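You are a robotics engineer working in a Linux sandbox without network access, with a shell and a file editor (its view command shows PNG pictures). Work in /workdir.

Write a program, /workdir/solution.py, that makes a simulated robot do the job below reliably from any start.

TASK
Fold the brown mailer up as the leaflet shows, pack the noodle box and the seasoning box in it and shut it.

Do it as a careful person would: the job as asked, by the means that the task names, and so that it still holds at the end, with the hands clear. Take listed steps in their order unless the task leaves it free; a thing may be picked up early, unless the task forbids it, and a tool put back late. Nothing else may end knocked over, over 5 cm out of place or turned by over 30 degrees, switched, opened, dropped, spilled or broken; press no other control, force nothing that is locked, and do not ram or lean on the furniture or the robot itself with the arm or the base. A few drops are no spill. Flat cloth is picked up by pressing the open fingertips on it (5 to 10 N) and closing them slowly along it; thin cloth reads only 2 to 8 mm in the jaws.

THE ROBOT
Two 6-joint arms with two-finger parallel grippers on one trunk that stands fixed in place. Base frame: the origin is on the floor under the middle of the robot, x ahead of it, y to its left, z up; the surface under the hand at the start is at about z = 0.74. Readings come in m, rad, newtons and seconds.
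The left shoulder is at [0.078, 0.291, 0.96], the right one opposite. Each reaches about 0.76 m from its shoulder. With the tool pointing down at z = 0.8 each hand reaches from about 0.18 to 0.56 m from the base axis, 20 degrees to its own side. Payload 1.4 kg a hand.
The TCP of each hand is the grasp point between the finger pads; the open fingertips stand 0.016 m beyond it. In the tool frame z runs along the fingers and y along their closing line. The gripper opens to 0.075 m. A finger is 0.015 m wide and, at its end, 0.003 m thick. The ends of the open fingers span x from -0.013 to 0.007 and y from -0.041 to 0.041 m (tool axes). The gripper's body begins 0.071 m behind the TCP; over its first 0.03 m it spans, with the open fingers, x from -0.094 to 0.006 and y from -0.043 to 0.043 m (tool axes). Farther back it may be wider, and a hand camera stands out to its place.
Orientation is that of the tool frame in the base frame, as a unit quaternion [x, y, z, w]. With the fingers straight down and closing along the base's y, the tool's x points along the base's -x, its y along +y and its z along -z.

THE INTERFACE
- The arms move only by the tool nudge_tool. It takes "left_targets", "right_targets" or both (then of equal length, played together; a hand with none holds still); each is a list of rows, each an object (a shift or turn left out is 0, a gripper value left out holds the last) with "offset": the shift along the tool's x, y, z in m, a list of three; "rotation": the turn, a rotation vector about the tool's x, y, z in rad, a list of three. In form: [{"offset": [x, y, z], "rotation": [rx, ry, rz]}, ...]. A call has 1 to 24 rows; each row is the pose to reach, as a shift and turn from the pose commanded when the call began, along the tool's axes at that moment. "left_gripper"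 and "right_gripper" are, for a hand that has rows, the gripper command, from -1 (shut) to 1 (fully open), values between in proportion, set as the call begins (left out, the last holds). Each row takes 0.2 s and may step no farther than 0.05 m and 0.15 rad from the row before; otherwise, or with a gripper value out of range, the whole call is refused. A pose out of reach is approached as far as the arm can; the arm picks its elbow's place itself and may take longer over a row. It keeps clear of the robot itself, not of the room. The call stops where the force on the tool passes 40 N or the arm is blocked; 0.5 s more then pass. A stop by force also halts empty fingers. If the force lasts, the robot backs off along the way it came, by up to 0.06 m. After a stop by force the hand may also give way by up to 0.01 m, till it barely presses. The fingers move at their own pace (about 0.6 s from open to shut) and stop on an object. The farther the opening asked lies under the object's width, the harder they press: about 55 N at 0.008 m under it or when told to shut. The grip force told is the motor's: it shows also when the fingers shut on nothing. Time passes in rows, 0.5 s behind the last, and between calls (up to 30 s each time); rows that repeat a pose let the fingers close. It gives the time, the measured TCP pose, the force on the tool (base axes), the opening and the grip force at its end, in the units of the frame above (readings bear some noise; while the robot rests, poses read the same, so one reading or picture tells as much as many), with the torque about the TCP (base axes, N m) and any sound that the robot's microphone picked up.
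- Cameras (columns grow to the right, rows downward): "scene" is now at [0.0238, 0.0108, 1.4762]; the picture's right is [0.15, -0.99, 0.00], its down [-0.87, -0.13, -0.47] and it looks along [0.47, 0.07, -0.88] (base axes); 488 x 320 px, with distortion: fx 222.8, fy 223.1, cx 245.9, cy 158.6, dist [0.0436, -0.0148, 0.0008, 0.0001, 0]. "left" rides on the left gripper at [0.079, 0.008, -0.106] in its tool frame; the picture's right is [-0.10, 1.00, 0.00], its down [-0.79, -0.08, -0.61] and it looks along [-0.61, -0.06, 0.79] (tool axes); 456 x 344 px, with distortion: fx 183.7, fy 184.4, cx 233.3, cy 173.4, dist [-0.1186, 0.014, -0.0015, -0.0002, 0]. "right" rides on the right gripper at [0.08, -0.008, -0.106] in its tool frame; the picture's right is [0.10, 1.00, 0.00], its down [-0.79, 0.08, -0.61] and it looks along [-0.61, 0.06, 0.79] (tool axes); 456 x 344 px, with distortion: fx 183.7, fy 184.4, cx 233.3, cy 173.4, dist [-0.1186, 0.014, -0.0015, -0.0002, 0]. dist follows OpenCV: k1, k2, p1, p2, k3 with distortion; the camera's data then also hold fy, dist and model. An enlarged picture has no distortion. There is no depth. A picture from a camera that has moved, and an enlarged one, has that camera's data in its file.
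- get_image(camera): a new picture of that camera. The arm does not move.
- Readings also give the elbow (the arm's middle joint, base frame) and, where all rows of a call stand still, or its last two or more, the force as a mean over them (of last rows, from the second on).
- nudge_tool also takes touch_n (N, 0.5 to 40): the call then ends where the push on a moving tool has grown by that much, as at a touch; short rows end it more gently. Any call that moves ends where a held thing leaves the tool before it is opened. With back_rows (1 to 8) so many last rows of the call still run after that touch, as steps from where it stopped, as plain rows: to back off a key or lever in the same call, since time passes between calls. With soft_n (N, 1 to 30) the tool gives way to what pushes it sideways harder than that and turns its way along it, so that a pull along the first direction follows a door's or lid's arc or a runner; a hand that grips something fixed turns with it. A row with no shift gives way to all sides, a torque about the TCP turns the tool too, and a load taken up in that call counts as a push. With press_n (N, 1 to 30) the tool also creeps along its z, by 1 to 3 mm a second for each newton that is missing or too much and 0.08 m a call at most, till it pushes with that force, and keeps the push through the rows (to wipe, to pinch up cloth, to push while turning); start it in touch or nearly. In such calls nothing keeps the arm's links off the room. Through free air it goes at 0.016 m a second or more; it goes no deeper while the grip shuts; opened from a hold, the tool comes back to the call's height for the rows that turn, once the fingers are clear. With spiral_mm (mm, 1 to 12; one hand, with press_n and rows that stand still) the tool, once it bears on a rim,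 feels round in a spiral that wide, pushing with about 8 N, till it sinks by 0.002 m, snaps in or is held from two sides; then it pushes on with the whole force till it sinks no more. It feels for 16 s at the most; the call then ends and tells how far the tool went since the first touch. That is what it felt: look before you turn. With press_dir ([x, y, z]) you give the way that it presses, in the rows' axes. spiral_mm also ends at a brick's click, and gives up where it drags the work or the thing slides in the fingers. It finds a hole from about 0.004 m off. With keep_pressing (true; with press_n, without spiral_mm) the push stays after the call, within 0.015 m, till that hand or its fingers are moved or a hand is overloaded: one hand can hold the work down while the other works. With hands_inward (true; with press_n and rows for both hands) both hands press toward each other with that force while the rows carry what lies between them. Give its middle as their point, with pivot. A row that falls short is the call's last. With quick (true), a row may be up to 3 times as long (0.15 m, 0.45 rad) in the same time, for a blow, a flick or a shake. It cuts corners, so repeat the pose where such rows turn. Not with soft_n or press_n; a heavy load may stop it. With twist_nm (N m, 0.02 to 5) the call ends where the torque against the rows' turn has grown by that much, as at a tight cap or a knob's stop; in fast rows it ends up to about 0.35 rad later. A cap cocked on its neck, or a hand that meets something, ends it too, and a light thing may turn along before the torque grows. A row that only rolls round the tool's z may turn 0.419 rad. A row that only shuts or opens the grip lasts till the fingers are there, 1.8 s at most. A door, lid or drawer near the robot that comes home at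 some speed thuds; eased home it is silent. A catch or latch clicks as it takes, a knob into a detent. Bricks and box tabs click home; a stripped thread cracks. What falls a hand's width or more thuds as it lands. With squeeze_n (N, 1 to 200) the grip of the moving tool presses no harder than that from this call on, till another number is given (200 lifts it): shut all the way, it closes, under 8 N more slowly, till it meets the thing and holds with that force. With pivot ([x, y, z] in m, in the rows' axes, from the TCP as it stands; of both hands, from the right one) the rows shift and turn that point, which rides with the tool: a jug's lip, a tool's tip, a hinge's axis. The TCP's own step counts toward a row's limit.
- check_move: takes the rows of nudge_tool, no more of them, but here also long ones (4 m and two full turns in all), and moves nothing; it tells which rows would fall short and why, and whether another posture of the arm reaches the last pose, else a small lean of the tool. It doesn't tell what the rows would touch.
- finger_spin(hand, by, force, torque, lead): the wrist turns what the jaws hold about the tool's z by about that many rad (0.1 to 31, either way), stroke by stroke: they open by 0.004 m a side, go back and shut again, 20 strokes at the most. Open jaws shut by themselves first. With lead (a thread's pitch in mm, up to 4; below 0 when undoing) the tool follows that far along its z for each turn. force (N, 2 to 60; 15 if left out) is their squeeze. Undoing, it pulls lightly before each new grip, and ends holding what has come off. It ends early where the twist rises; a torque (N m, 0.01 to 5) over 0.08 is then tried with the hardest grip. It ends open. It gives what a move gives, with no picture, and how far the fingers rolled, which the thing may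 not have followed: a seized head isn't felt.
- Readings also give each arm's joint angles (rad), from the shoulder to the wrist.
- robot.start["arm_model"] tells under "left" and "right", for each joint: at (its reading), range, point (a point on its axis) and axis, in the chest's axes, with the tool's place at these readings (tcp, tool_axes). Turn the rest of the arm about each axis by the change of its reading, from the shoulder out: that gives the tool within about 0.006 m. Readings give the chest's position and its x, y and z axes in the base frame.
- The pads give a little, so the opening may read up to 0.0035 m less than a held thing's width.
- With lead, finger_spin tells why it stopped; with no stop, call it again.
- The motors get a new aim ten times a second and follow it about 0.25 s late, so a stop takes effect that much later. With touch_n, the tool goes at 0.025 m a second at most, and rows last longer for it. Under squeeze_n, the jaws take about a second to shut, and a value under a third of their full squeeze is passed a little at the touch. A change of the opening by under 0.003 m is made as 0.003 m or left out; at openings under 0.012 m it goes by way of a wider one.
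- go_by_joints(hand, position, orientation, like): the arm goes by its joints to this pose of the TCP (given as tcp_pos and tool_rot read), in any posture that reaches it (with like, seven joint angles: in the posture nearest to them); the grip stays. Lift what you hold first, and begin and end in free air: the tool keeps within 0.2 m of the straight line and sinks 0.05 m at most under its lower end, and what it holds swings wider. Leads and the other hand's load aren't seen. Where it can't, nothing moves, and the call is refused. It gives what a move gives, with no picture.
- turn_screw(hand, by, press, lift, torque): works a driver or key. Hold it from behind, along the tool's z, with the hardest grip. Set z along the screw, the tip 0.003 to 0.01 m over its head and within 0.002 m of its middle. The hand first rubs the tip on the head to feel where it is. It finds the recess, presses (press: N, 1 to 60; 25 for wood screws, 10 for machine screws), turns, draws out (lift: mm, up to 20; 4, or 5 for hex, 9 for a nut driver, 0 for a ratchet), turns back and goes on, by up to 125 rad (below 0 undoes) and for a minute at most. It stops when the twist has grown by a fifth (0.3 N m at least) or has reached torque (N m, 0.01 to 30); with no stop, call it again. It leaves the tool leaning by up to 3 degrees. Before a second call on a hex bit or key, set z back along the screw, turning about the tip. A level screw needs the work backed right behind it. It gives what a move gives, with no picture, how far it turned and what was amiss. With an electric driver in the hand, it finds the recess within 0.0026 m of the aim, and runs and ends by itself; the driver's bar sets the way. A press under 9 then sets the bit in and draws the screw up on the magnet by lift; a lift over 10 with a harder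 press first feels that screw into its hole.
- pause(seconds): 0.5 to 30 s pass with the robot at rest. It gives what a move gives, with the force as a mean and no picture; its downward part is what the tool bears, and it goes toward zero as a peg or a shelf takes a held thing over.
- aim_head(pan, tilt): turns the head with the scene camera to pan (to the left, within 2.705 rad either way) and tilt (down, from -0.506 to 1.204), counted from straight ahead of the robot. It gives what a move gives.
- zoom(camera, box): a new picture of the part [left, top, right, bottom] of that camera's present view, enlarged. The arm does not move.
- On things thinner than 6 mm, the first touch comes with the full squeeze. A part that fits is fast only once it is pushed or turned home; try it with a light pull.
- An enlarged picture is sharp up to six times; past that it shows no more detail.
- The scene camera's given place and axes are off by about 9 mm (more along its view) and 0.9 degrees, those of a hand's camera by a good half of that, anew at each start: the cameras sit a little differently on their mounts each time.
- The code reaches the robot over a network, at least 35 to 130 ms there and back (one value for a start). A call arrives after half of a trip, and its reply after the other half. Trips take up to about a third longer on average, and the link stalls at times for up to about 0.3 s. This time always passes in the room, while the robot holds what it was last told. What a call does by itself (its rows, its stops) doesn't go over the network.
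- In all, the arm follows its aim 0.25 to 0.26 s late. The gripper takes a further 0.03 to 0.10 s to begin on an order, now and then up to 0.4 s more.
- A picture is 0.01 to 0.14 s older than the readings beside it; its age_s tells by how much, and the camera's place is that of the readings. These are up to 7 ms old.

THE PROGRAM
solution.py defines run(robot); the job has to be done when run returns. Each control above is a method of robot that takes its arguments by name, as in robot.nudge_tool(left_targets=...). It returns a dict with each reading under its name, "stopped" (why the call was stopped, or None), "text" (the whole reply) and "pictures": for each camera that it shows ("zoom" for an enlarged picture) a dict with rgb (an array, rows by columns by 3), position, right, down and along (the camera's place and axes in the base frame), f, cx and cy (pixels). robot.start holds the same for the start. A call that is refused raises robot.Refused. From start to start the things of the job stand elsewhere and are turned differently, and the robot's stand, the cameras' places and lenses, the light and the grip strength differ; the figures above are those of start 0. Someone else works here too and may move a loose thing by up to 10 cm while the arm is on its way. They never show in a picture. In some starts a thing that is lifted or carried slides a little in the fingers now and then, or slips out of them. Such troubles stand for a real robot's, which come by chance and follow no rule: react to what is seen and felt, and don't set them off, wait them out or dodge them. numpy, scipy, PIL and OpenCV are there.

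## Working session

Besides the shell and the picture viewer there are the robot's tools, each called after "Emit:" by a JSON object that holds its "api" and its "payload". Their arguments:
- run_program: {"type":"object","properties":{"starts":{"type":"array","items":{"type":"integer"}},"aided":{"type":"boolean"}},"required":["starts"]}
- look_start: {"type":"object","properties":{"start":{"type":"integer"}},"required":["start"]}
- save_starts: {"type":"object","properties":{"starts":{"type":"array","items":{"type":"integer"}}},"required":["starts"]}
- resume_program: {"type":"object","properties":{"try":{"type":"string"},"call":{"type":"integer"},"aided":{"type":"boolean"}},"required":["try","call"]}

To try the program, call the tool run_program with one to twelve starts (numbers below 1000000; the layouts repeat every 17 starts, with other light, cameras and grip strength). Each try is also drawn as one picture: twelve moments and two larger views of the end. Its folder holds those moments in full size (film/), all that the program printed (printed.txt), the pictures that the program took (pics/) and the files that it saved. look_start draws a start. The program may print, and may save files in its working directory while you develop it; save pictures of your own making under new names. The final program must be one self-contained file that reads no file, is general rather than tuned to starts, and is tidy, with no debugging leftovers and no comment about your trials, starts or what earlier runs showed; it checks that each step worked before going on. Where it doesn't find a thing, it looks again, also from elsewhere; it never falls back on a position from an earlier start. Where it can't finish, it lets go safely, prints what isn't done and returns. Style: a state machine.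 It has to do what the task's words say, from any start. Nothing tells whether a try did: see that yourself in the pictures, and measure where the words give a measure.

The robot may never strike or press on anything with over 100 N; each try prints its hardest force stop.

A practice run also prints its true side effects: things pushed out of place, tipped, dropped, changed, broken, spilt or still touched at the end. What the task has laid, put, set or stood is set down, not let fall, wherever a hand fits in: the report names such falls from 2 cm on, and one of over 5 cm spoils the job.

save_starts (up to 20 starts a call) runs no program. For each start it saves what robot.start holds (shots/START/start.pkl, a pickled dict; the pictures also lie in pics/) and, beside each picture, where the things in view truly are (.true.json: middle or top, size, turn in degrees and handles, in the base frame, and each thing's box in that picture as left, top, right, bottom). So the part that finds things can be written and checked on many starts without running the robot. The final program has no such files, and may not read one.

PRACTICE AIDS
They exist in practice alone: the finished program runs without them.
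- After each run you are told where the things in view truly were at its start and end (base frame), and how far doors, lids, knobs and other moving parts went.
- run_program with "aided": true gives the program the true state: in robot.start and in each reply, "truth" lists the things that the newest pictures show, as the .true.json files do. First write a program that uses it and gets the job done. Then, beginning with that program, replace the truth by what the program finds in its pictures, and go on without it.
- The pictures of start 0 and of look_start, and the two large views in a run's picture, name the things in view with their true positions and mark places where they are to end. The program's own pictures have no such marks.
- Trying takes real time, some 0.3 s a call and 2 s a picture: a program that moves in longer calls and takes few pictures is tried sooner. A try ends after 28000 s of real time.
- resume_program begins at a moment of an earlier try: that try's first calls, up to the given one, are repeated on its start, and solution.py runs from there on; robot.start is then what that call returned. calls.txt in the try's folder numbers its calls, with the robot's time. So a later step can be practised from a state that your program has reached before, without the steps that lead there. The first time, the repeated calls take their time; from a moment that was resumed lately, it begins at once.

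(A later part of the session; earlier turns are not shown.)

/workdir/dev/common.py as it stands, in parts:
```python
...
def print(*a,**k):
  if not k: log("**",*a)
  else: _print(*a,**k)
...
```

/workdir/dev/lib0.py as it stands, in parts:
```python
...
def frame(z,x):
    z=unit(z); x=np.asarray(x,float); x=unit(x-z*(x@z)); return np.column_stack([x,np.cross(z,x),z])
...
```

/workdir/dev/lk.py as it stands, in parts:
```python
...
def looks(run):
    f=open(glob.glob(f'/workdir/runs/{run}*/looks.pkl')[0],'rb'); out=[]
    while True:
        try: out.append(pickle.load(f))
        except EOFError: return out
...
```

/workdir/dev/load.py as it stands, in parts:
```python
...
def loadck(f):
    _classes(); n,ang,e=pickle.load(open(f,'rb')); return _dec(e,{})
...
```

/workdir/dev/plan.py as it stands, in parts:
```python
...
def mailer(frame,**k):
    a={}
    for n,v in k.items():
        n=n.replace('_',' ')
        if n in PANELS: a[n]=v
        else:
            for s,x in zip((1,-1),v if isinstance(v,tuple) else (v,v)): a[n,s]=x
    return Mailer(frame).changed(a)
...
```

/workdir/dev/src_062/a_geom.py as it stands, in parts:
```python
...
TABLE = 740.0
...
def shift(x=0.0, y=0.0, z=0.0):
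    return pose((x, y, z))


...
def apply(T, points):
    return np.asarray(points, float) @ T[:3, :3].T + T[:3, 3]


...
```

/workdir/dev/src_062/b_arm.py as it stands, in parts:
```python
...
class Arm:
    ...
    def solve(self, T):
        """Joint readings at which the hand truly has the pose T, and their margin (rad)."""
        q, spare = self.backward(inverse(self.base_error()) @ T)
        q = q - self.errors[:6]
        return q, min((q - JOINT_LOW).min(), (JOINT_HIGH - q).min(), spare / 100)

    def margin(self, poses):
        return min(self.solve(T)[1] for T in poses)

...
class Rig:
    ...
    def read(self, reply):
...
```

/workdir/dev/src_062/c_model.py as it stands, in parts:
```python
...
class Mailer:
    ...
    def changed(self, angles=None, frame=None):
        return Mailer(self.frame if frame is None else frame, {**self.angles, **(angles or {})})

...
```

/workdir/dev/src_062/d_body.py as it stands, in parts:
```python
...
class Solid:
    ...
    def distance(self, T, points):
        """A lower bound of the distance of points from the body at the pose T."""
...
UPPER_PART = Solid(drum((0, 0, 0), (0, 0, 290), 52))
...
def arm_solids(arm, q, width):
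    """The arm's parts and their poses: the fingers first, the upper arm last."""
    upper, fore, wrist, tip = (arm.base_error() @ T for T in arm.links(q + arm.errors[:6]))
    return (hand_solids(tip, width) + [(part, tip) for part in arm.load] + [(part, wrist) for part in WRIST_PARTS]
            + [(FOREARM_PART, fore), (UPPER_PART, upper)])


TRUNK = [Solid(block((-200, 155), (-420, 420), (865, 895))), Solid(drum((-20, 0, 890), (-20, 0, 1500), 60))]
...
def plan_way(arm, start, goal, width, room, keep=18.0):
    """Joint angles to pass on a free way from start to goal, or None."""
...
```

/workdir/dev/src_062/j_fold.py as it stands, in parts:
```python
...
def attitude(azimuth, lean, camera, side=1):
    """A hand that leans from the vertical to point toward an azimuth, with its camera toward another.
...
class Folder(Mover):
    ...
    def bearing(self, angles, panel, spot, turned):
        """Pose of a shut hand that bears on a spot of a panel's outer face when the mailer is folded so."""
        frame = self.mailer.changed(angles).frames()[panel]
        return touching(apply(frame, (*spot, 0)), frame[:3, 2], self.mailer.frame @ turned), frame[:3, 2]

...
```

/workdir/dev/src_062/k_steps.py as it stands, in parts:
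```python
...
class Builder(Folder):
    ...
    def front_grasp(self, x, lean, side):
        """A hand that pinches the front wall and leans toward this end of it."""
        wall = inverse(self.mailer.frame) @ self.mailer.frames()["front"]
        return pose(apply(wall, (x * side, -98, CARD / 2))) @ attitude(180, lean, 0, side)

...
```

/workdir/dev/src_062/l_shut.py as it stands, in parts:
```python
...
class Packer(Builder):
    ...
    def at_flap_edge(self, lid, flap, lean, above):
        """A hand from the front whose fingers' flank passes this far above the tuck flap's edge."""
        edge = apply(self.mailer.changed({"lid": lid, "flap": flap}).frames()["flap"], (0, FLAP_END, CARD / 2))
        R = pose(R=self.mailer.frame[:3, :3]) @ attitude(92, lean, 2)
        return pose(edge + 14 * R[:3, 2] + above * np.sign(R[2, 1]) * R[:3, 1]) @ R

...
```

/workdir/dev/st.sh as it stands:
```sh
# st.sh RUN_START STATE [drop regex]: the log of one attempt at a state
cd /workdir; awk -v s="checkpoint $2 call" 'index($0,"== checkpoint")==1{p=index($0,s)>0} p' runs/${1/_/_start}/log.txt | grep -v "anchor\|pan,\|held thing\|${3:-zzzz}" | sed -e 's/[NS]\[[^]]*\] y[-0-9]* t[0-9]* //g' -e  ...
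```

```bash
cd /workdir; for s in 103 121 124 131 106 111 112 118 130 133 134; do for st in fold_right_side fold_left_side; do echo "-- $s $st"; bash dev/st.sh 062_$s $st 'zzz' | grep -E 'rolled|seat 22' | sed -e 's/M\[.*t[0-9]* //' | cut -c1-170; done; done; grep -c click runs/062_start*/log.txt
```

```text
-- 103 fold_right_side
#411 rolled r [615 -206.7 231.5] P[-1 0 4] w29 M[366, 7] y-89 B=87 Lfe=95 Ri=109 Rt=69
#416 seat 22 [-4.5 0.9 24.5] r [95.5 -1.8 65.6] P[1 0 -25] w0 M[366, 7] y-89 B=87 Lfe=95 Ri=108 Rt=70
-- 103 fold_left_side
#494 rolled l [-617.7 -187.5 228.6] P[0 0 -0] w29 M[363, 5] y-89 B=86 Li=100 Lt=79 Ri=67 Ro=78 Rt=53
#499 seat 22 [-0.8 -1.5 21.4] l [-97.6 -2.5 63.5] P[0 -2 -22] w0 M[363, 6] y-89 Ri=67 Ro=78 Rt=53
-- 121 fold_right_side
#455 rolled r [586 -220.2 227 ] P[-0 0 3] w29 M[390, -1] y-90 B=86 Lfe=95 Ri=109 Rt=70
#459 seat 22 [-3.3 0.1 24.7] r [95 -1.8 64.1] P[1 -1 -23] w0 M[390, -2] y-90 B=86 Lfe=95 Ri=108 Rt=70
-- 121 fold_left_side
#534 rolled l [-581 -196.5 225.1] P[0 0 2] w29 M[390, -6] y-90 B=86 Li=101 Lt=78 Rbe=87 Ri=63 Ro=72 Rt=54
#539 seat 22 [0.7 -1.1 19.3] l [-92.5 -2 63.5] P[-1 -2 -20] w0 M[390, -6] y-90 Rbe=87 Ri=64 Ro=72 Rt=53
-- 124 fold_right_side
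#351 rolled r [594.7 -198.3 228.2] P[-0 0 0] w29 M[387, 4] y-91 B=87 Lfe=96 Ri=109 Rt=70
#356 seat 22 [-3.9 0.9 24.4] r [94.7 -0.8 64.4] P[0 -3 -20] w0 M[387, 4] y-91 B=87 Lfe=96 Ri=108 Rt=70
-- 124 fold_left_side
#435 rolled l [-579.5 -229.9 227.1] P[0 0 3] w29 M[388, 2] y-92 B=86 Li=101 Lt=78 Ri=62 Ro=52 Rt=54
#440 seat 22 [-0.1 0.1 20.2] l [-93.5 0.1 64.1] P[-0 -5 -18] w0 M[388, 3] y-92 Ri=62 Ro=52 Rt=54
-- 131 fold_right_side
#505 rolled r [592.6 -234.7 229 ] P[-0 0 2] w29 M[406, 1] y-90 B=86 Lfe=96 Ri=109 Rt=70
#509 seat 22 [-2.9 -1.2 23.9] r [94.3 -0.7 66.4] P[0 0 -24] w0 M[406, 0] y-90 B=86 Lfe=95 Ri=108 Rt=70
-- 131 fold_left_side
#584 rolled l [-580.6 -224 226 ] P[0 0 2] w29 M[404, -2] y-90 B=86 Li=101 Lt=79 Ri=66 Ro=76 Rt=53
#589 seat 22 [-1.5 -1.9 21.3] l [-93.5 -2.9 62.8] P[-1 -0 -23] w0 M[404, -1] y-90 Ri=66 Ro=76 Rt=53
-- 106 fold_right_side
#401 rolled r [606.5 -245.4 231.8] P[-1 0 1] w29 M[406, -1] y-89 Lfe=96 Ri=99 Rt=81
#405 seat 22 [-3.6 0.5 23.1] r [97 -1.9 64.8] P[0 -2 -23] w0 M[406, -1] y-89 Lfe=96
-- 106 fold_left_side
#461 rolled l [-591.1 -227 229.4] P[1 0 3] w29 M[408, -1] y-90 Li=99 Lt=80
#466 seat 22 [0.2 -2.4 18.7] l [-91.2 -0.6 64.6] P[-1 1 -25] w0 M[408, -1] y-90 
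-- 111 fold_right_side
#405 rolled r [582.2 -221.1 230.4] P[-0 0 1] w29 M[391, -3] y-89 Lfe=95 Ri=101 Rt=79
#409 seat 22 [-1.2 0.6 19.9] r [92.8 -1.3 64.7] P[0 -2 -20] w0 M[391, -3] y-89 Lfe=95
-- 111 fold_left_side
#462 rolled l [-595.9 -210.3 226.9] P[0 0 1] w29 M[389, -7] y-90 Li=100 Lt=79
#466 seat 22 [-0.9 -0.8 20.9] l [-95.1 -1.7 62.8] P[0 -3 -18] w0 M[389, -6] y-90 
-- 112 fold_right_side
#406 rolled r [608.2 -212.8 226.9] P[-1 0 3] w29 M[374, 2] y-90 B=87 Lfe=96 Ri=101 Rt=78
#410 seat 22 [-0.7 -0.5 20.7] r [95.1 -2.1 64 ] P[0 -1 -22] w0 M[374, 2] y-90 Lfe=96
-- 112 fold_left_side
#470 rolled l [-593.2 -209.5 229.7] P[0 0 4] w29 M[377, 2] y-91 Li=99 Lt=80
#474 seat 22 [-1.6 -2 19.9] l [-94.3 -2.4 64.2] P[-1 -1 -22] w0 M[377, 2] y-91 
-- 118 fold_right_side
#494 rolled r [579.3 -215.3 234.2] P[-0 -0 2] w29 M[383, -19] y-89 B=87 Lfe=96 Ri=101 Rt=78
#498 seat 22 [-1.9 1.7 22.3] r [93.7 -2.5 63 ] P[1 -0 -23] w0 M[383, -19] y-89 Lfe=96
-- 118 fold_left_side
#555 rolled l [-623.3 -211.3 229.9] P[1 0 4] w29 M[383, -22] y-89 Li=101 Lt=78
#559 seat 22 [-0.9 0.2 21.6] l [-96.2 -3.1 63.6] P[-1 -1 -23] w0 M[383, -21] y-89 
-- 130 fold_right_side
#368 rolled r [606.3 -215.2 232.3] P[-0 -0 2] w29 M[381, -1] y-90 B=87 Lfe=96 Ri=101 Rt=78
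#373 seat 22 [-1.1 2.2 20.4] r [94.8 -3.4 64.5] P[1 -1 -22] w0 M[381, -2] y-90 Lfe=96
-- 130 fold_left_side
#428 rolled l [-585 -205.1 227 ] P[0 -0 3] w29 M[379, -2] y-91 Li=101 Lt=79
#433 seat 22 [-2.7 -0.1 21.7] l [-94.8 -3.5 63.4] P[-0 -1 -20] w0 M[379, -1] y-91 
-- 133 fold_right_side
#375 rolled r [570.3 -214.5 226.3] P[-0 -0 4] w29 M[380, 5] y-88 B=87 Lfe=96 Ri=101 Rt=78
#379 seat 22 [-1.6 2.2 19 ] r [90.6 -1.5 63.4] P[1 -2 -21] w0 M[380, 5] y-88 Lfe=96
-- 133 fold_left_side
#435 rolled l [-612.6 -192.8 228.4] P[0 -0 4] w29 M[379, 3] y-89 Li=101 Lt=78
#440 seat 22 [-1.4 -0.2 23.9] l [-97 -3.5 63.4] P[-1 -0 -24] w0 M[379, 4] y-89 
-- 134 fold_right_side
#414 rolled r [602.2 -236.7 237.8] P[-0 0 0] w29 M[371, -7] y-87 Lfe=94 Ri=101 Rt=78
#418 seat 22 [-0.2 1.7 20.2] r [95.5 -1.6 64.8] P[0 -1 -23] w0 M[371, -7] y-88 Lfe=94
-- 134 fold_left_side
#477 rolled l [-624.3 -188.5 228.4] P[1 0 3] w29 M[370, -5] y-88 Li=99 Lt=80
#482 seat 22 [-1.9 -1.3 23.7] l [-97.6 -4.7 63.5] P[-0 -0 -23] w0 M[370, -4] y-88 
runs/062_start103/log.txt:1
runs/062_start106/log.txt:2
runs/062_start111/log.txt:2
runs/062_start112/log.txt:2
runs/062_start118/log.txt:2
runs/062_start121/log.txt:1
runs/062_start122/log.txt:0
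runs/062_start124/log.txt:1
runs/062_start130/log.txt:2
runs/062_start131/log.txt:1
runs/062_start133/log.txt:2
runs/062_start134/log.txt:2
```

```bash
cd /workdir; for s in 111 112 130 121 124 131; do echo "-- $s"; bash dev/st.sh 062_$s fold_right_side | grep -E 'top 92|close|rock|click' | sed -e 's/M\[[^]]*\] y[-0-9]* //' -e 's/Lfe=9[0-9]//' | cut -c1-120; done
```

```text
-- 111
#386 top 92 r [86.8 -12.9 45.2] P[-6 2 -7] w44  Rbe=93 Rfe=96 Ri=10
#387 close 41 r [84.3 -11.6 42.6] P[-9 3 -11] w42  Rbe=93 Rfe=95 Ri=13 Rt=99
#389 close 37 r [82.8 -11.6 37.7] P[-4 0 -4] w37  Rbe=93 Rfe=94 Ri=31 Rt=99
#391 close 33 r [82.4 -12.9 34.9] P[-5 3 -6] w33  Rbe=93 Rfe=94 Ri=40 Rt=99
#392 close 29 r [84 -10.2 28.9] P[-5 3 -3] w30  Rbe=93 Rfe=94 Ri=51 Rt=99
#393 rock 0 r [87.6 -8.3 26.3] P[-5 7 -14] w23  Rbe=93 Rfe=94 Ri=63 Rt=97
#394 rock 8 r [91.4 -6.5 25.8] P[-9 14 -27] w20  Ri=73
#395 rock -2 r [87.3 -7.6 25 ] P[-2 2 -6] w21  Ri=78 Rt=86
#396 rock 8 r [93.7 -6.3 25.7] P[-8 12 -24] w14  Ri=100 Rt=73
#397 rock -2 r [94.1 -7.1 24.7] P[-3 2 -6] w9  Ri=110 Rt=70
#398 rock 8 r [95.4 -5.3 25.2] P[-7 12 -23] w11  Ri=110 Rt=68
#399 rock -2 r [94.1 -6.5 24.3] P[-3 0 -3] w9  Ri=108 Rt=72
 !! #408 heard: click, click
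-- 112
#385 top 92 r [86.8 -12.4 47.6] P[-8 3 -9] w44  Rbe=94 Rfe=96 Ri=10 Rt=85
#386 close 41 r [84.4 -12.3 43.6] P[-9 4 -12] w41  Rbe=95 Rfe=96 Ri=10 Rt=99
#387 close 37 r [82.6 -12.1 38.9] P[-3 -0 -2] w37  Rbe=95 Rfe=96 Ri=28 Rt=99
#389 close 33 r [82.3 -13.6 33.7] P[-4 2 -2] w32  Rbe=94 Rfe=95 Ri=42 Rt=99
#391 close 29 r [84.9 -11.5 27.3] P[-6 7 -9] w28  Rbe=93 Rfe=94 Ri=54 Rt=99
#392 rock 0 r [87.3 -9.6 26.9] P[-5 11 -19] w23  Rbe=93 Rfe=94 Ri=62 Rt=97
#393 rock 8 r [90.2 -7.8 26 ] P[-10 17 -32] w21 B=87  Ri=65 Rt=96
#394 rock -2 r [86.2 -7.7 24.9] P[-2 1 -3] w22 B=87  Ri=71
#395 rock 8 r [92.8 -6.3 25.4] P[-9 13 -25] w15 B=87  Ri=94 Rt=76
#396 rock -2 r [89.5 -6.9 24.4] P[-2 1 -2] w15 B=87  Rbe=93 Rfe=93 Ri=98 Rt=73
#397 rock 8 r [93.9 -5.6 24.5] P[-7 10 -20] w11 B=87  Ri=109 Rt=69
#398 rock -2 r [93 -6.9 24.1] P[-2 -0 -2] w9 B=87  Ri=108 Rt=72
#399 rock 8 r [94.1 -5.1 24.6] P[-6 10 -20] w11 B=87  Ri=110 Rt=69
#400 rock -2 r [93.5 -6.3 23 ] P[-2 -2 2] w9 B=87  Ri=109 Rt=71
 !! #409 heard: click, click
-- 130
#347 top 92 r [87.3 -15.2 45.3] P[-8 3 -9] w44  Rbe=93 Rfe=97 Ri=10
#348 close 41 r [84.8 -14.2 42.4] P[-9 4 -11] w42  Rbe=94 Rfe=97 Ri=13 Rt=99
#350 close 37 r [82.8 -14.6 37.5] P[-4 2 -6] w36  Rbe=93 Rfe=96 Ri=31 Rt=99
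#352 close 33 r [81.8 -16.1 33.9] P[-5 6 -9] w33  Rbe=93 Rfe=95 Ri=41 Rt=99
#353 close 29 r [83.4 -13.7 27.7] P[-5 7 -9] w30  Rbe=93 Rfe=94 Ri=52 Rt=99
#354 rock 0 r [87.1 -11.6 26 ] P[-5 9 -15] w23  Rbe=93 Rfe=94 Ri=62 Rt=97
#355 rock 8 r [89.4 -9.9 25 ] P[-8 14 -25] w21  Ri=67 Rt=95
#356 rock -2 r [86.5 -10.5 24.4] P[-1 -0 1] w22  Ri=72
#357 rock 8 r [92.2 -9.5 24.3] P[-8 13 -24] w16  Rt=78
#358 rock -2 r [89.2 -10.1 23.6] P[-2 1 -3] w16  Ri=96 Rt=74
#359 rock 8 r [94.1 -8.6 23.5] P[-9 14 -27] w12  Ri=107 Rt=70
#360 rock -2 r [93.5 -9.9 22.9] P[-2 1 -4] w9  Ri=110 Rt=70
#361 rock 8 r [94.8 -8.2 23.6] P[-6 10 -19] w12  Ri=110 Rt=67
#362 rock -2 r [94.2 -9.9 22.7] P[-2 1 -2] w9 B=87  Ri=108 Rt=72
 !! #372 heard: click, click
-- 121
#434 top 92 r [86.9 -13.2 44 ] P[-1 -0 -1] w44 B=86  Rbe=93 Rfe=95 Ri=10
#435 close 41 r [84.7 -12.4 40.9] P[-5 1 -6] w41 B=86  Rbe=93 Rfe=95 Ri=14 Rt=99
#437 close 37 r [83.2 -12.6 37.3] P[-3 -0 -2] w36 B=87  Rbe=93 Rfe=95 Ri=32 Rt=99
#439 close 33 r [82.4 -13.8 34 ] P[-4 2 -2] w33 B=87  Rfe=94 Ri=41 Rt=99
#440 close 29 r [83.7 -12.2 28.7] P[-4 4 -4] w30 B=87  Rfe=94 Ri=51 Rt=99
#441 rock 0 r [87.1 -10.4 26.3] P[-4 7 -13] w23 B=87  Rfe=94 Ri=63 Rt=96
#442 rock 8 r [91.2 -8.4 25.6] P[-9 14 -27] w20 B=87  Ri=73
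#443 rock -2 r [87.5 -9.3 24.8] P[-2 0 -1] w21 B=87  Ri=78 Rt=86
#444 rock 8 r [92.6 -8.4 25.1] P[-8 13 -25] w15 B=86  Ri=96 Rt=75
#445 rock -2 r [90.2 -9 24.6] P[-2 1 -3] w15 B=86  Ri=99 Rt=72
#446 rock 8 r [94.7 -6.9 24.1] P[-7 11 -21] w12 B=86  Ri=108 Rt=70
#447 rock -2 r [93.8 -8.2 23.9] P[-3 0 -1] w9 B=86  Ri=109 Rt=71
#448 rock 8 r [95.5 -6.7 23.7] P[-6 7 -15] w12 t1 B=86  Ri=109 Rt=68
#449 rock -2 r [94.6 -8.6 23.7] P[-2 -1 1] w9 t1 B=86  Ri=110 Rt=70
-- 124
#331 top 92 r [87 -12.2 46.4] P[-7 3 -7] w44 B=87  Rbe=94 Rfe=96 Ri=10 Rt=86
#332 close 41 r [85 -11.3 42.7] P[-15 6 -16] w42 B=87  Rbe=95 Rfe=96 Ri=12 Rt=99
#333 close 37 r [82.5 -11.4 38.2] P[-1 -2 1] w37 B=87  Rbe=94 Rfe=95 Ri=29 Rt=99
#335 close 33 r [82.1 -12.4 34.3] P[-4 2 -3] w33 B=87  Rbe=94 Rfe=95 Ri=41 Rt=99
#336 close 29 r [84 -11.3 29.5] P[-5 6 -7] w30 B=87  Rbe=93 Rfe=94 Ri=51 Rt=99
#337 rock 0 r [87.9 -10 27.8] P[-5 8 -14] w22 B=87  Rbe=93 Rfe=93 Ri=63 Rt=96
#338 rock 8 r [91.2 -7.7 26.6] P[-7 10 -20] w21 B=87  Ri=67 Rt=95
#339 rock -2 r [86.7 -7.9 26.1] P[-2 2 -3] w22 B=87  Ri=72
#340 rock 8 r [92.6 -6.5 25.9] P[-8 10 -20] w15 B=87  Ri=94 Rt=76
#341 rock -2 r [89.7 -7.5 25.1] P[-1 -1 -0] w15 B=87  Ri=98 Rt=73
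#342 rock 8 r [94.4 -5.5 25.4] P[-7 9 -19] w12 B=87  Ri=108 Rt=70
#343 rock -2 r [93.1 -7 25.1] P[-2 -2 1] w9 B=87  Ri=108 Rt=72
#344 rock 8 r [94.4 -4.8 25 ] P[-4 4 -11] w12 B=87  Ri=110 Rt=70
#345 rock -2 r [93.6 -6.6 23.7] P[-2 -5 7] w9 B=87  Ri=109 Rt=72
-- 131
#484 top 92 r [86.6 -13.6 44.7] P[-5 2 -5] w44 B=85  Rbe=93 Rfe=97 Ri=10
#485 close 41 r [84.1 -12.9 42.6] P[-8 3 -11] w42 B=85  Rfe=96 Ri=19 Rt=95
#487 close 37 r [82.3 -12.8 37.9] P[-8 4 -12] w36 B=86  Rfe=96 Ri=33 Rt=98
#488 close 33 r [81.1 -13.8 35.1] P[-4 4 -6] w34 B=86  Rfe=96 Ri=41 Rt=99
#490 close 29 r [84.3 -11.7 27.9] P[-5 4 -4] w28 B=86  Rfe=94 Ri=55 Rt=99
#491 rock 0 r [86.5 -10.4 26.8] P[-4 9 -16] w23 B=86  Rfe=94 Ri=62 Rt=98
#492 rock 8 r [89.7 -8.4 26.1] P[-8 13 -25] w21 B=86  Ri=64 Rt=97
#493 rock -2 r [85.2 -7.6 25.3] P[-1 -1 1] w22 B=86  Ri=70
#494 rock 8 r [91.7 -5.7 25.7] P[-6 7 -15] w16 B=86  Rt=79
#495 rock -2 r [88 -7.1 24.5] P[-1 -1 -1] w17 B=86  Ri=94 Rt=75
#496 rock 8 r [92.8 -5.2 24.8] P[-6 7 -16] w13 B=86  Ri=105 Rt=70
#497 rock -2 r [92.2 -6.5 24 ] P[-2 -1 -0] w9 B=86  Ri=110 Rt=70
#498 rock 8 r [93.8 -4.8 24.7] P[-6 9 -19] w12 B=86  Ri=110 Rt=68
#499 rock -2 r [92.6 -6.3 23.5] P[-2 -4 4] w9 B=86  Ri=109 Rt=71
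```

```bash
cd /workdir; for s in 106 111 112 118 130; do echo "-- $s"; bash dev/st.sh 062_$s shut_lid | grep -E 'look#.*(Lid|T=)|pressed' | sed -e 's/M\[[^]]*\] y[-0-9]* //' | cut -c1-150; done; bash dev/st.sh 062_106 shut_lid1 | grep look; cat dev/lk.py
```

```text
-- 106
 look#585 0.98 n187 off[4 3] -0.0 Lid=-1/-1 T=23/23
 look#602 0.98 n228 off[4 3] -0.0 Lid=2/2 T=63/64
#644 pressed r [-39.9 -55 59.6] P[1 -0 -6] w54 Lid=90 T=90
 look#652 0.92 n162 off[4 3] 0.0 Lid=83/90 T=25/90
 look#653 0.68 n147 off[2 0] 0.2 Lid=83/90 T=25/90
 look#658 0.66 n157 off[2 1] 0.3 Lid=50/90 T=32/90
 look#659 0.64 n154 off[2 1] 0.2 Lid=50/90 T=33/90
-- 111
 look#587 0.93 n266 off[-7 3] 0.1 Lid=-0/-0 T=20/20
 look#603 0.95 n310 off[-8 3] 0.2 Lid=2/2 T=62/63
#643 pressed r [-38.8 -56.6 56.1] P[2 -3 -0] w54 Lid=91 T=88
 look#651 0.86 n269 off[-8 3] 0.2 Lid=85/91 T=89/88
 look#652 0.67 n212 off[-8 2] 0.3 Lid=85/91
-- 112
 look#589 0.92 n219 off[8 -2] -1.0 Lid=-0/-0 T=22/23
 look#603 0.92 n261 off[9 -3] -1.2 Lid=2/2 T=63/63
#643 pressed r [-36.2 -58 55.7] P[2 -3 -0] w54 Lid=91 T=88
 look#651 0.93 n274 off[7 -3] 0.1 Lid=85/91 T=88/88
 look#652 0.54 n184 off[6 -6] 0.1 Lid=85/91
-- 118
 look#677 0.89 n253 off[5 7] -0.9 Lid=-1/-1 T=22/23
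 look#691 0.92 n300 off[4 7] -0.6 Lid=2/2 T=63/64
#734 pressed r [-38.3 -57.3 56 ] P[1 -2 -3] w54 Lid=91 T=88
 look#742 0.95 n279 off[3 7] -0.0 Lid=85/91 T=89/88
 look#743 0.65 n206 off[3 7] -0.1 Lid=85/91
-- 130
 look#554 0.93 n266 off[1 7] -0.3 Lid=-0/-1 T=22/22
 look#568 0.95 n310 off[1 6] -0.2 Lid=2/2 T=64/64
#611 pressed r [-40.1 -55 57.9] P[3 -3 1] w54 Lid=90 T=89
 look#619 0.96 n267 off[-0 5] 0.8 Lid=91/91 T=84/88
 look#620 0.61 n179 off[-2 5] 1.0 T=84/88
 look#661 0.98 n175 off[2 3] 0.0 Lid=84/90 T=25/90
 look#663 0.67 n145 off[2 1] 0.2 Lid=84/90 T=25/90
 look#668 0.61 n111 off[2 0] 0.0 Lid=84/90 T=25/90
 look#687 0.95 n164 off[3 3] 0.2 Lid=83/91 T=25/88
 look#688 0.65 n131 off[2 1] 0.3 Lid=83/91 T=25/88
 look#691 0.71 n159 off[2 2] 0.3 Lid=33/91 T=31/88
 look#692 0.72 n159 off[2 2] 0.4 Lid=33/91 T=31/88 Rw=89/92
# lk.py RUN call... : overlays of the logged looks (model before the fit)
exec(open('/workdir/dev/load.py').read())
def looks(run):
    f=open(glob.glob(f'/workdir/runs/{run}*/looks.pkl')[0],'rb'); out=[]
    while True:
        try: out.append(pickle.load(f))
        except EOFError: return out
def pics(L):
    P=[]
    for d in L[1]:
        p=Picture(d,d['eye']); p.covered=d['covered']; P.append(p)
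    return P
if __name__=='__main__' and len(sys.argv)>2:
    ims=[]
    for L in looks(sys.argv[1]):
        if str(L[0]) in sys.argv[2:]:
            for p in pics(L): ims.append(overlay(p,Mailer(L[2],L[3]),1.5))
    grid(ims,2)
```

```bash
cd /workdir; bash dev/st.sh 062_111 shut_lid | cut -c1-160; bash dev/st.sh 062_133 shut_lid; bash dev/st.sh 062_134 shut_lid; bash dev/st.sh 062_133 fold_left_ears;  bash dev/st.sh 062_133 fold_left_ears1; bash dev/st.sh 062_133 fold_left_ears2 | head -8
```

```text
== checkpoint shut_lid call 585 t 1210 M[388, -3] y-90 
 look#587 0.93 n266 off[-7 3] 0.1 Lid=-0/-0 T=20/20
 look#588 0.68 n233 off[-8 1] 0.7 
#595 flap 41 lead [-1 1 -0] r [-1.2 30.4 220.6] P[-0 -0 -5] w0 M[388, -3] y-90 T=43
#597 flap 73 lead [0 0 1] r [-0.4 7.3 189.6] P[0 1 -4] w0 M[388, -3] y-90 Lid=5 T=75
#598 flap 106 lead [0 0 1] r [0.3 6.1 161.1] P[-0 0 -4] w0 M[388, -3] y-90 Lid=7 T=108
 look#603 0.95 n310 off[-8 3] 0.2 Lid=2/2 T=62/63
 look#605 0.66 n214 off[-8 1] 0.7 
#608 block l [-40.8 65.3 2.3] P[2 -5 -17] w0 M[385, -4] y-88 t0
 look#609 0.66 n207 off[-8 2] 0.2 
#617 down lead [-0 1 2] r [-38.3 38.8 170.2] P[-0 1 -3] w60 M[385, -4] y-88 Lid=6 T=105
#619 tuck (14, 110) w36 slid 0.1 lead [-1 2 4] r [-38.6 17.8 160.7] P[-0 -1 -2] w37 M[385, -3] y-88 Lid=11 T=111
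#622 tuck (23, 113) w37 slid 0.1 lead [4 5 3] r [-38.1 4.4 149.8] P[-1 1 -4] w36 M[385, -3] y-88 Lid=21 T=110
#624 tuck (32, 115) w37 slid 0.0 lead [4 7 5] r [-38.6 -4.8 137.6] P[-1 1 -1] w36 M[385, -3] y-88 Lid=30 T=117
#625 tuck (42, 117) w37 slid 0.0 lead [4 7 5] r [-38.2 -16.2 125.4] P[-1 2 -3] w36 M[385, -3] y-88 Lid=39 T=116
#627 tuck (51, 121) w36 slid 0.0 lead [3 6 3] r [-39.8 -20.8 113.2] P[-2 4 -6] w36 M[387, -2] y-89 Lid=48 T=117
#630 tuck (58, 122) w36 slid 0.0 lead [2 7 1] r [-39.7 -25 101.1] P[-1 -0 2] w36 M[387, -1] y-90 Lid=56 T=117
#631 tuck (66, 120) w37 slid 0.0 lead [2 7 1] r [-40.1 -30 89.1] P[-2 2 -1] w36 M[387, -1] y-90 Lid=64 T=116
#636 lid 72 r [-39.6 -48.9 88 ] P[1 -4 2] w54 M[377, 0] y-88 Lid=67 T=104
#638 lid 80 r [-39.3 -54 75.6] P[-2 -0 -6] w54 M[376, 0] y-87 Lid=76 T=100
#641 lid 89 r [-38.4 -55.4 60.8] P[1 -2 1] w54 M[376, 0] y-87 Lid=88 T=92
#643 pressed r [-38.8 -56.6 56.1] P[2 -3 -0] w54 M[376, 0] y-87 Lid=91 T=88
#647 let go l [-66.4 71 38.3] P[-4 -1 4] w0 M[376, 0] y-87 Lid=91 T=88
 look#651 0.86 n269 off[-8 3] 0.2 Lid=85/91 T=89/88
 look#652 0.67 n212 off[-8 2] 0.3 Lid=85/91
** The mailer is folded, packed and shut.
== end cpu 79
== checkpoint shut_lid call 556 t 1160 M[377, 5] y-87 
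 look#558 0.91 n260 off[-5 -5] -1.1 Lid=-0/-0 T=21/21
 look#559 0.66 n223 off[-7 -6] -0.7 
** Trouble in 'shut the lid': the right arm finds no free way
 look#563 0.71 n257 off[-6 -6] -0.7 Lid=-11/-0 T=48/21
 look#565 0.72 n258 off[-6 -6] -0.7 Lid=-11/-0 T=49/21
== checkpoint shut_lid call 601 t 1220 M[366, -7] y-89 
 look#603 0.90 n258 off[16 7] -0.6 Lid=2/0 T=19/20
 look#604 0.64 n216 off[14 6] 0.4 
** Trouble in 'shut the lid': the right arm finds no free way
 look#608 0.70 n259 off[14 6] 0.4 Lid=-8/0 T=61/20
 look#610 0.73 n268 off[14 6] 0.4 Lid=-8/0 T=61/20
== checkpoint fold_left_ears call 260 t 548 M[386, 2] y-89 
 look#261 0.93 n334 off[-7 -6] -1.3 
 look#263 0.96 n269 off[-7 -5] -1.3 
#265 pinch 2.5 r [25.1 -62.2 40.7] P[4 -0 5] w2 M[384, 2] y-89 Lfe=-23 Rbe=94 Rfe=97
 look#267 0.96 n241 off[-7 -5] -1.0 B=89/89 Lfe=-21/-23 Lbe=-20/-20
** Trouble in 'fold the left ears': the left arm finds no free way
 look#271 0.95 n267 off[-7 -5] -1.1 B=89/89 Lfe=-23/-23 Lbe=-20/-20
 look#273 0.94 n336 off[-7 -5] -1.1 B=89/89 Lfe=-22/-23 Lbe=-20/-20
== checkpoint fold_left_ears1 call 273 t 589 M[384, 2] y-89 
 look#274 0.94 n337 off[-7 -5] -1.1 
 look#276 0.97 n269 off[-7 -4] -1.1 
#278 pinch 2.5 r [25.7 -62 39.4] P[3 -0 3] w2 M[383, 3] y-89 Lfe=-23 Rbe=94 Rfe=97
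 look#280 0.93 n233 off[-6 -5] -0.7 B=89/88 Lfe=-23/-23 Lbe=-20/-20
** Trouble in 'fold the left ears': the left arm finds no free way
 look#284 0.96 n271 off[-6 -5] -0.7 B=89/88 Lfe=-23/-23 Lbe=-20/-20
 look#286 0.93 n333 off[-6 -5] -0.8 B=89/88 Lfe=-22/-23 Lbe=-20/-20
== checkpoint fold_left_ears2 call 286 t 632 M[382, 3] y-89 
 look#287 0.94 n338 off[-7 -5] -0.8 
 look#289 0.96 n273 off[-6 -5] -0.8 
#291 pinch 2.5 r [25.1 -61.6 40.1] P[2 -0 2] w2 M[382, 3] y-89 Lfe=-23 Rbe=94 Rfe=97
 look#293 0.94 n239 off[-7 -5] -0.5 B=89/88 Lfe=-22/-23 Lbe=-20/-20
#302 bend ('back ear', -1) 156 short -3.3 l [-58.8 49.1 36.8] P[7 10 -14] w0 M[382, 4] y-89 B=70 Lbe=152 Lfe=-23 Rbe=94 Rfe=97
#303 held l [-58.2 49.2 36.8] P[5 8 -11] w0 M[382, 4] y-89 B=70 Lbe=153 Lfe=-23 Rbe=94 Rfe=97
 look#306 0.82 n196 off[-7 -6] -0.6 B=71/70 Lfe=-22/-23 Lbe=92/91
```

```bash
cd /workdir; cat > /tmp/t1.py <<'E'
exec(open('/workdir/dev/plan.py').read())
def detail(w,arm,q,width):
    room=w.room(arm); S=arm_solids(arm,q,width); names=['f1a','f1b','f2a','f2b','palm','motor','cam','wrist1','wrist2','fore','upper']
    out=[]
    for n,(s,T) in zip(names,S):
        g=dict(card=s.distance(T,room.points),other=min([s.distance(T,room.other_skin)]+[o.distance(F,apply(T,s.skin)) for o,F in room.other])-5,table=apply(T,s.skin)[:,2].min()-TABLE,far=w.far_limit-apply(T,s.skin)[:,0].max())
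        if s is not UPPER_PART: g['trunk']=min(p.distance(np.eye(4),apply(T,s.corners)) for p in TRUNK)
        out+=['%s-%s %.0f'%(n,k,v) for k,v in g.items() if v<22]
    return ', '.join(out)
if __name__=='__main__':
  for st in (133,134,111):
    w=loadck('/workdir/runs/062_start%d/ck_shut_lid.pkl'%st); arm=w.right
    w.mailer=w.mailer.changed({'lid':0,'flap':21})
    views = [w.mailer.frame @ shift(205, -20, 180) @ attitude(175, lean, 180) for lean in (58, 52, 46)]
    V=max(views, key=lambda T: min(arm.margin([T]), 0.1)); q0,m=arm.solve(V); print(st,'view',np.degrees(q0).round(),'%.2f'%m,detail(w,arm,q0,75))
    T=shift(z=25)@w.at_flap_edge(0,21,76,4.5); q,m=arm.solve(T); print('  goal',np.degrees(q).round(),'%.2f'%m,detail(w,arm,q,75),'|',detail(w,arm,q,0))
    for wd in (75,0):
        t=time.time(); way=plan_way(arm,q0,q,wd,w.room(arm),12); print('  ',wd,way and len(way),'%.0fs'%(time.time()-t))
  w=loadck('/workdir/runs/062_start133/ck_fold_left_ears.pkl'); arm=w.left; side=-1
  w.right.joints=w.right.solve(w.mailer.frame@w.front_grasp(26,47,1))[0]; w.right.width=3
  hinge=('back ear',-1); start=w.mailer.angles[hinge]-14
  for az in (193,187,181):
    T=w.bearing({hinge:start},hinge,(-134,83),attitude(az,49,285,-1))[0]@shift(z=-40); q,m=arm.solve(T); print(az,np.degrees(q).round(),'%.2f'%m,arm.width,detail(w,arm,q,arm.width))
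    t=time.time(); way=plan_way(arm,arm.aimed,q,arm.width,w.room(arm),8); print('  ',way and len(way),'%.0fs'%(time.time()-t))
E
cp /tmp/t1.py dev/detail.py; timeout 500 python3 /tmp/t1.py
```

```text
133 view [-16.  23. 117.  55.  34.  57.] 0.56 
  goal [ 63.  16. 119. -24. 144. -66.] 0.59 f1a-card 2, f1b-card 16 | 
   75 5 2s
   0 5 1s
134 view [-16.  27. 112.  66.  35.  57.] 0.39 
  goal [ 59.  19. 118. -17. 143. -70.] 0.60 f1a-card 2, f1b-card 16 | 
   75 5 2s
   0 3 1s
111 view [-16.  24. 116.  57.  34.  59.] 0.55 
  goal [ 59.  19. 115. -20. 145. -69.] 0.58 f1a-card 2, f1b-card 16 | 
   75 5 22s
   0 5 1s
193 [  3.  72.  45.  77.  43. -17.] 0.19 25.5 f1a-card 14, f2a-card 11, palm-far 22, wrist1-far -28, wrist2-far 16
   None 23s
187 [  2.  64.  61.  63.  42. -13.] 0.43 25.5 f1a-card 13, f2a-card 10, wrist1-far -7
   3 2s
181 [ 2. 57. 74. 51. 42. -9.] 0.64 25.5 f1a-card 13, f2a-card 10, wrist1-far 14
   1 0s
```

```bash
cd /workdir; grep -H calibrated runs/062_start*/log.txt | sed 's/runs.062_start//; s/.log.txt//' | awk 'NR%1==0' | sort -u -k1,1 | cut -c1-100; bash dev/st.sh 062_122 make_room; bash dev/st.sh 062_131 slide_blank;  bash dev/st.sh 062_131 slide_blank1; bash dev/st.sh 062_131 slide_blank2; ls runs/062_start122/pics | tail -5
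```

```text
103:calibrated 11 table 295.0 -735.0 635.0 795.0
106:calibrated 11 table 340.0 -585.0 745.0 835.0
111:calibrated 13 table 280.0 -685.0 690.0 750.0
112:calibrated 13 table 225.0 -590.0 745.0 680.0
118:calibrated 13 table 285.0 -735.0 640.0 765.0
121:calibrated 11 table 270.0 -585.0 745.0 765.0
122:calibrated 13 table 215.0 -685.0 690.0 685.0
124:calibrated 10 table 210.0 -535.0 745.0 680.0
130:calibrated 13 table 220.0 -735.0 640.0 675.0
131:calibrated 10 table 330.0 -540.0 745.0 850.0
133:calibrated 11 table 230.0 -540.0 745.0 615.0
134:calibrated 13 table 255.0 -680.0 690.0 685.0
== checkpoint make_room call 44 t 71 M[329, -82] y-34 
 look#45 0.93 n227 off[-12 1] -0.1 
box by hand [0.2 -0.8] 0.010670735603355297
** Trouble in 'make room': there is no room to set the seasoning box aside
 look#60 0.92 n226 off[-12 1] -0.1 
 look#61 0.93 n228 off[-12 1] -0.1 
== checkpoint slide_blank call 65 t 98 M[476, 233] y-131 
 look#66 0.96 n256 off[-7 -1] -0.3 
 look#68 0.95 n169 off[-7 -1] -0.2 
drag [0 0 -6]
drag [0 0 -9]
drag [0 0 -11]
drag [0 0 -11]
 look#76 0.94 n201 off[-6 -0] 0.4 
 look#78 0.94 n153 off[-6 -0] 0.4 
 look#80 0.94 n116 off[-6 -0] 0.4 
drag [0 -0 -7] [-0 0 -4]
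drag [0 0 -9] [-0 0 -6]
drag [0 0 -9] [-0 0 -8]
drag [0 0 -9] [-0 0 -10]
 look#89 0.94 n190 off[-6 1] 0.2 
 look#91 0.94 n132 off[-6 1] 0.3 
 look#93 0.92 n110 off[-6 1] 0.3 
drag [0 0 -6] [0 0 -6]
drag [0 -0 -10] [0 0 -8]
drag [-0 -0 -10] [0 0 -10]
drag [-0 -0 -10] [0 0 -10]
 look#101 0.95 n182 off[-6 0] -0.0 
 look#103 0.95 n145 off[-6 0] -0.0 
 look#105 0.95 n141 off[-6 0] 0.0 
drag [-0 0 -5] [0 0 -4]
drag [0 -0 -8] [0 0 -6]
drag [-0 -0 -11] [0 0 -9]
drag [-0 -0 -11] [0 0 -11]
 look#114 0.95 n182 off[-6 0] -0.2 
 look#116 0.95 n147 off[-5 0] -0.2 
 look#118 0.95 n141 off[-6 0] -0.2 
drag [0 0 -6] [0 0 -4]
drag [0 0 -8] [0 0 -7]
drag [0 0 -11] [0 0 -9]
drag [0 0 -11] [0 0 -11]
 !! #125 stopped in row 2 (left hand): the force on the tool passed its limit at 40 N 
** Trouble in 'slide the blank': a move was cut short: stopped in row 2 (left hand): the force on the tool passed its limit at 40 N 
 !! #127 stopped in row 1 (left hand): the force on the tool passed its limit at 40 N 
 !! #128 stopped in row 1 (left hand): the force on the tool passed its limit at 40 N 
** While letting go: a move was cut short: stopped in row 1 (left hand): the force on the tool passed its limit at 40 N 
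 look#129 0.92 n134 off[-5 1] -0.6 
 left [0.2 -0.1 -0.5 0.7 0.7 0.7] stops so far: 3, the hardest at 40 N
 right [-0 -0.2 0 0.3 0.5 0.3] stops so far: 3, the hardest at 40 N
 look#134 0.95 n181 off[-5 0] -0.4 
== checkpoint slide_blank1 call 134 t 227 M[396, -1] y-173 
 look#135 0.95 n182 off[-5 0] -0.4 
 look#137 0.96 n149 off[-5 0] -0.4 
 look#139 0.94 n141 off[-5 0] -0.4 
drag [0 -0 -7] [0 0 -4]
drag [-0 -0 -9] [0 0 -6]
drag [-0 -0 -11] [0 0 -8]
drag [-0 -0 -11] [-0 0 -10]
 !! #146 stopped in row 3 (left hand): the force on the tool passed its limit at 40 N 
** Trouble in 'slide the blank': a move was cut short: stopped in row 3 (left hand): the force on the tool passed its limit at 40 N 
 look#150 0.96 n177 off[-6 0] -0.6 
 left [0.1 -0.2 0 0.4 0.5 0.4] stops so far: 4, the hardest at 40 N
 right [0.1 -0.3 0.2 0.5 0.5 0.5] stops so far: 4, the hardest at 40 N
 look#155 0.95 n182 off[-6 0] -0.5 
== checkpoint slide_blank2 call 155 t 258 M[397, -1] y-173 
 look#156 0.96 n183 off[-6 0] -0.5 
 look#158 0.95 n147 off[-6 0] -0.6 
 look#160 0.95 n144 off[-6 0] -0.5 
drag [-0 0 -5] [1 0 -6]
drag [0 0 -7] [1 0 -8]
drag [-0 0 -10] [1 0 -10]
drag [-0 0 -10] [1 0 -10]
 look#168 0.96 n179 off[-6 0] -0.5 
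 look#170 0.95 n147 off[-6 0] -0.5 
 look#172 0.94 n143 off[-6 0] -0.5 
drag [0 0 -6] [0 0 -4]
drag [-0 -0 -8] [0 0 -7]
drag [0 -0 -11] [0 0 -9]
drag [0 -0 -11] [0 0 -9]
 look#180 0.95 n178 off[-6 0] -0.6 
 look#182 0.95 n148 off[-6 0] -0.6 
 look#184 0.95 n142 off[-6 0] -0.5 
drag [0 -0 -6] [0 0 -4]
drag [-0 0 -8] [0 0 -6]
drag [-0 0 -10] [0 0 -8]
drag [-0 0 -10] [0 0 -10]
 look#193 0.96 n179 off[-6 0] 0.4 
 look#195 0.95 n146 off[-5 0] 0.4 
 look#197 0.96 n141 off[-5 0] 0.4 
drag [-0 -0 -4] [0 0 -4]
drag [-0 -0 -7] [0 -0 -6]
drag [-0 -0 -9] [0 -0 -9]
drag [-0 -0 -9] [0 0 -10]
 look#206 0.96 n179 off[-6 0] 0.1 
 look#208 0.94 n147 off[-6 0] 0.1 
 look#210 0.97 n143 off[-6 0] 0.1 
drag [0 -0 -6] [0 0 -4]
drag [0 0 -8] [0 0 -7]
drag [-0 -0 -10] [0 0 -8]
drag [-0 -0 -10] [0 0 -11]
 look#219 0.96 n179 off[-6 0] -0.1 
083_zoom.png
084_zoom.json
084_zoom.png
085_zoom.json
085_zoom.png
```

View /workdir/runs/062_start122/film.png

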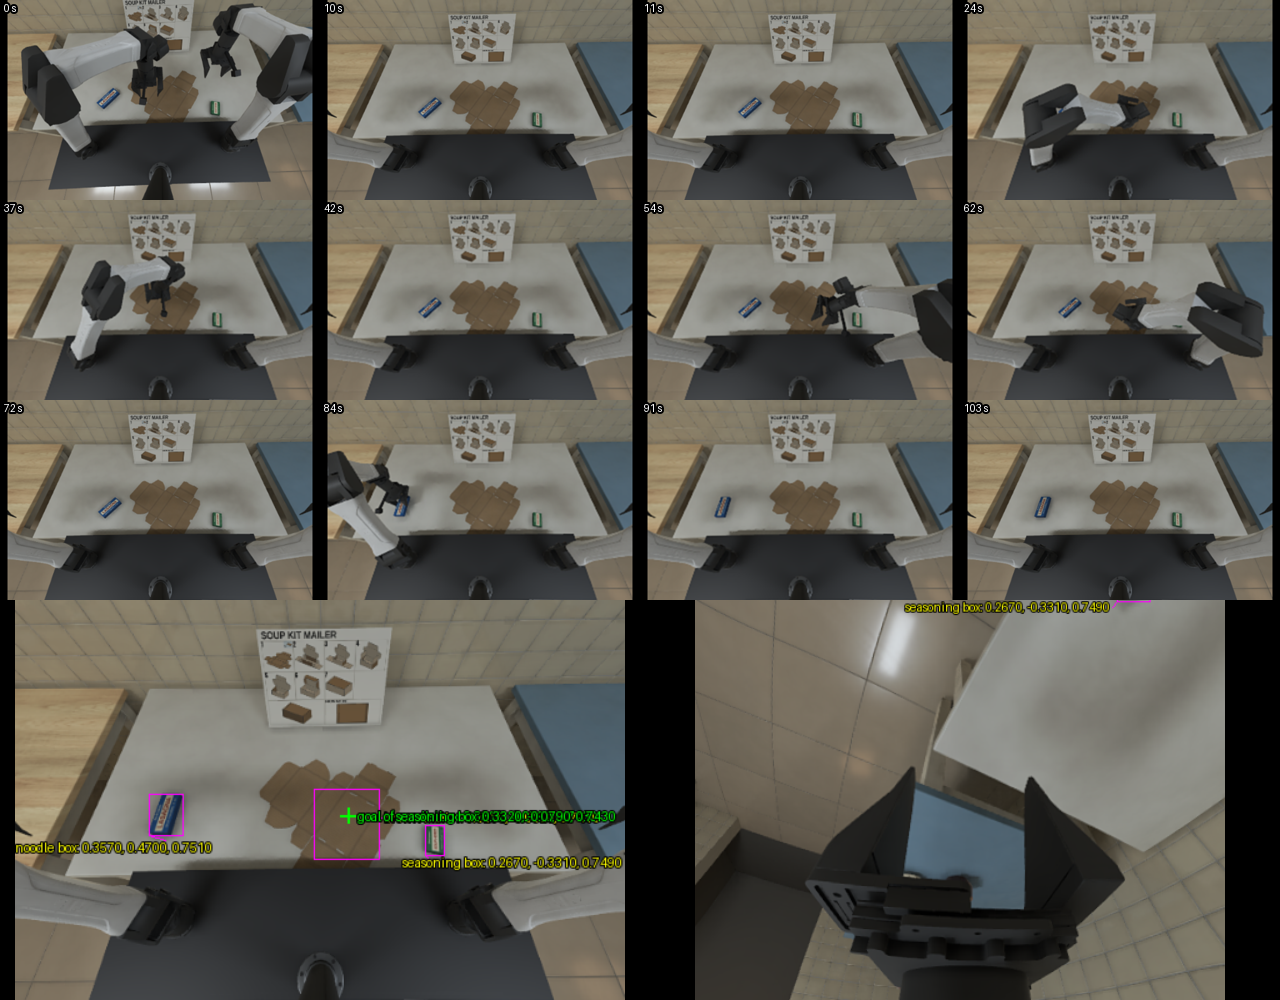

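```bash
cd /workdir; python3 dev/lk.py 062_start131 93 105 118 129; grep -n "look#1[0-9][0-9]\|look#[789]" runs/062_start131/log.txt | head -3; python3 - <<'E'
import sys; sys.argv=['x']
__name__='x'
exec(open('/workdir/dev/lk.py').read())
for L in looks('062_start131'):
    if 60<L[0]<222: print(L[0],L[7] and (L[7]['centre'],L[7]['yaw'],L[7].get('tilt')),end=' | ')
E
```

```text
23:   look#76 0.94 n201 off[-6. -0.] 0.4 
24:   look#78 0.94 n153 off[-6. -0.] 0.4 
25:   look#80 0.94 n116 off[-6. -0.] 0.4 
66 ([0.476, 0.233, 0.741], -131.0, 0) | 68 ([0.476, 0.233, 0.741], -131.0, 0) | 76 ([0.367, -0.002, 0.741], -131.0, 0) | 78 ([0.367, -0.002, 0.741], -131.0, 0) | 80 ([0.367, -0.002, 0.741], -131.0, 0) | 89 ([0.371, -0.009, 0.742], -151.0, 0) | 91 ([0.371, -0.009, 0.742], -151.0, 0) | 93 ([0.371, -0.009, 0.742], -151.0, 0) | 101 ([0.396, -0.001, 0.742], -173.0, 0) | 103 ([0.396, -0.001, 0.742], -173.0, 0) | 105 ([0.396, -0.001, 0.742], -173.0, 0) | 114 ([0.396, -0.001, 0.742], -173.0, 0) | 116 ([0.396, -0.001, 0.742], -173.0, 0) | 118 ([0.396, -0.001, 0.742], -173.0, 0) | 129 ([0.396, -0.001, 0.742], -173.0, 0) | 134 ([0.396, -0.001, 0.742], -173.0, 0) | 135 ([0.396, -0.001, 0.742], -173.0, 0) | 137 ([0.396, -0.001, 0.742], -173.0, 0) | 139 ([0.396, -0.001, 0.742], -173.0, 0) | 150 ([0.397, -0.001, 0.742], -173.0, 0) | 155 ([0.397, -0.001, 0.742], -173.0, 0) | 156 ([0.397, -0.001, 0.742], -173.0, 0) | 158 ([0.397, -0.001, 0.742], -173.0, 0) | 160 ([0.397, -0.001, 0.742], -173.0, 0) | 168 ([0.398, -0.001, 0.741], -174.0, 0) | 170 ([0.398, -0.001, 0.741], -174.0, 0) | 172 ([0.398, -0.001, 0.741], -174.0, 0) | 180 ([0.398, -0.001, 0.742], -174.0, 0) | 182 ([0.398, -0.001, 0.742], -174.0, 0) | 184 ([0.398, -0.001, 0.742], -174.0, 0) | 193 ([0.398, -0.001, 0.742], -175.0, 0) |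 195 ([0.398, -0.001, 0.742], -175.0, 0) | 197 ([0.398, -0.001, 0.742], -175.0, 0) | 206 ([0.399, -0.001, 0.742], -175.0, 0) | 208 ([0.399, -0.001, 0.742], -175.0, 0) | 210 ([0.399, -0.001, 0.742], -175.0, 0) | 219 ([0.399, -0.001, 0.742], -175.0, 0) | 220 ([0.399, -0.001, 0.742], -175.0, 0) | 
```

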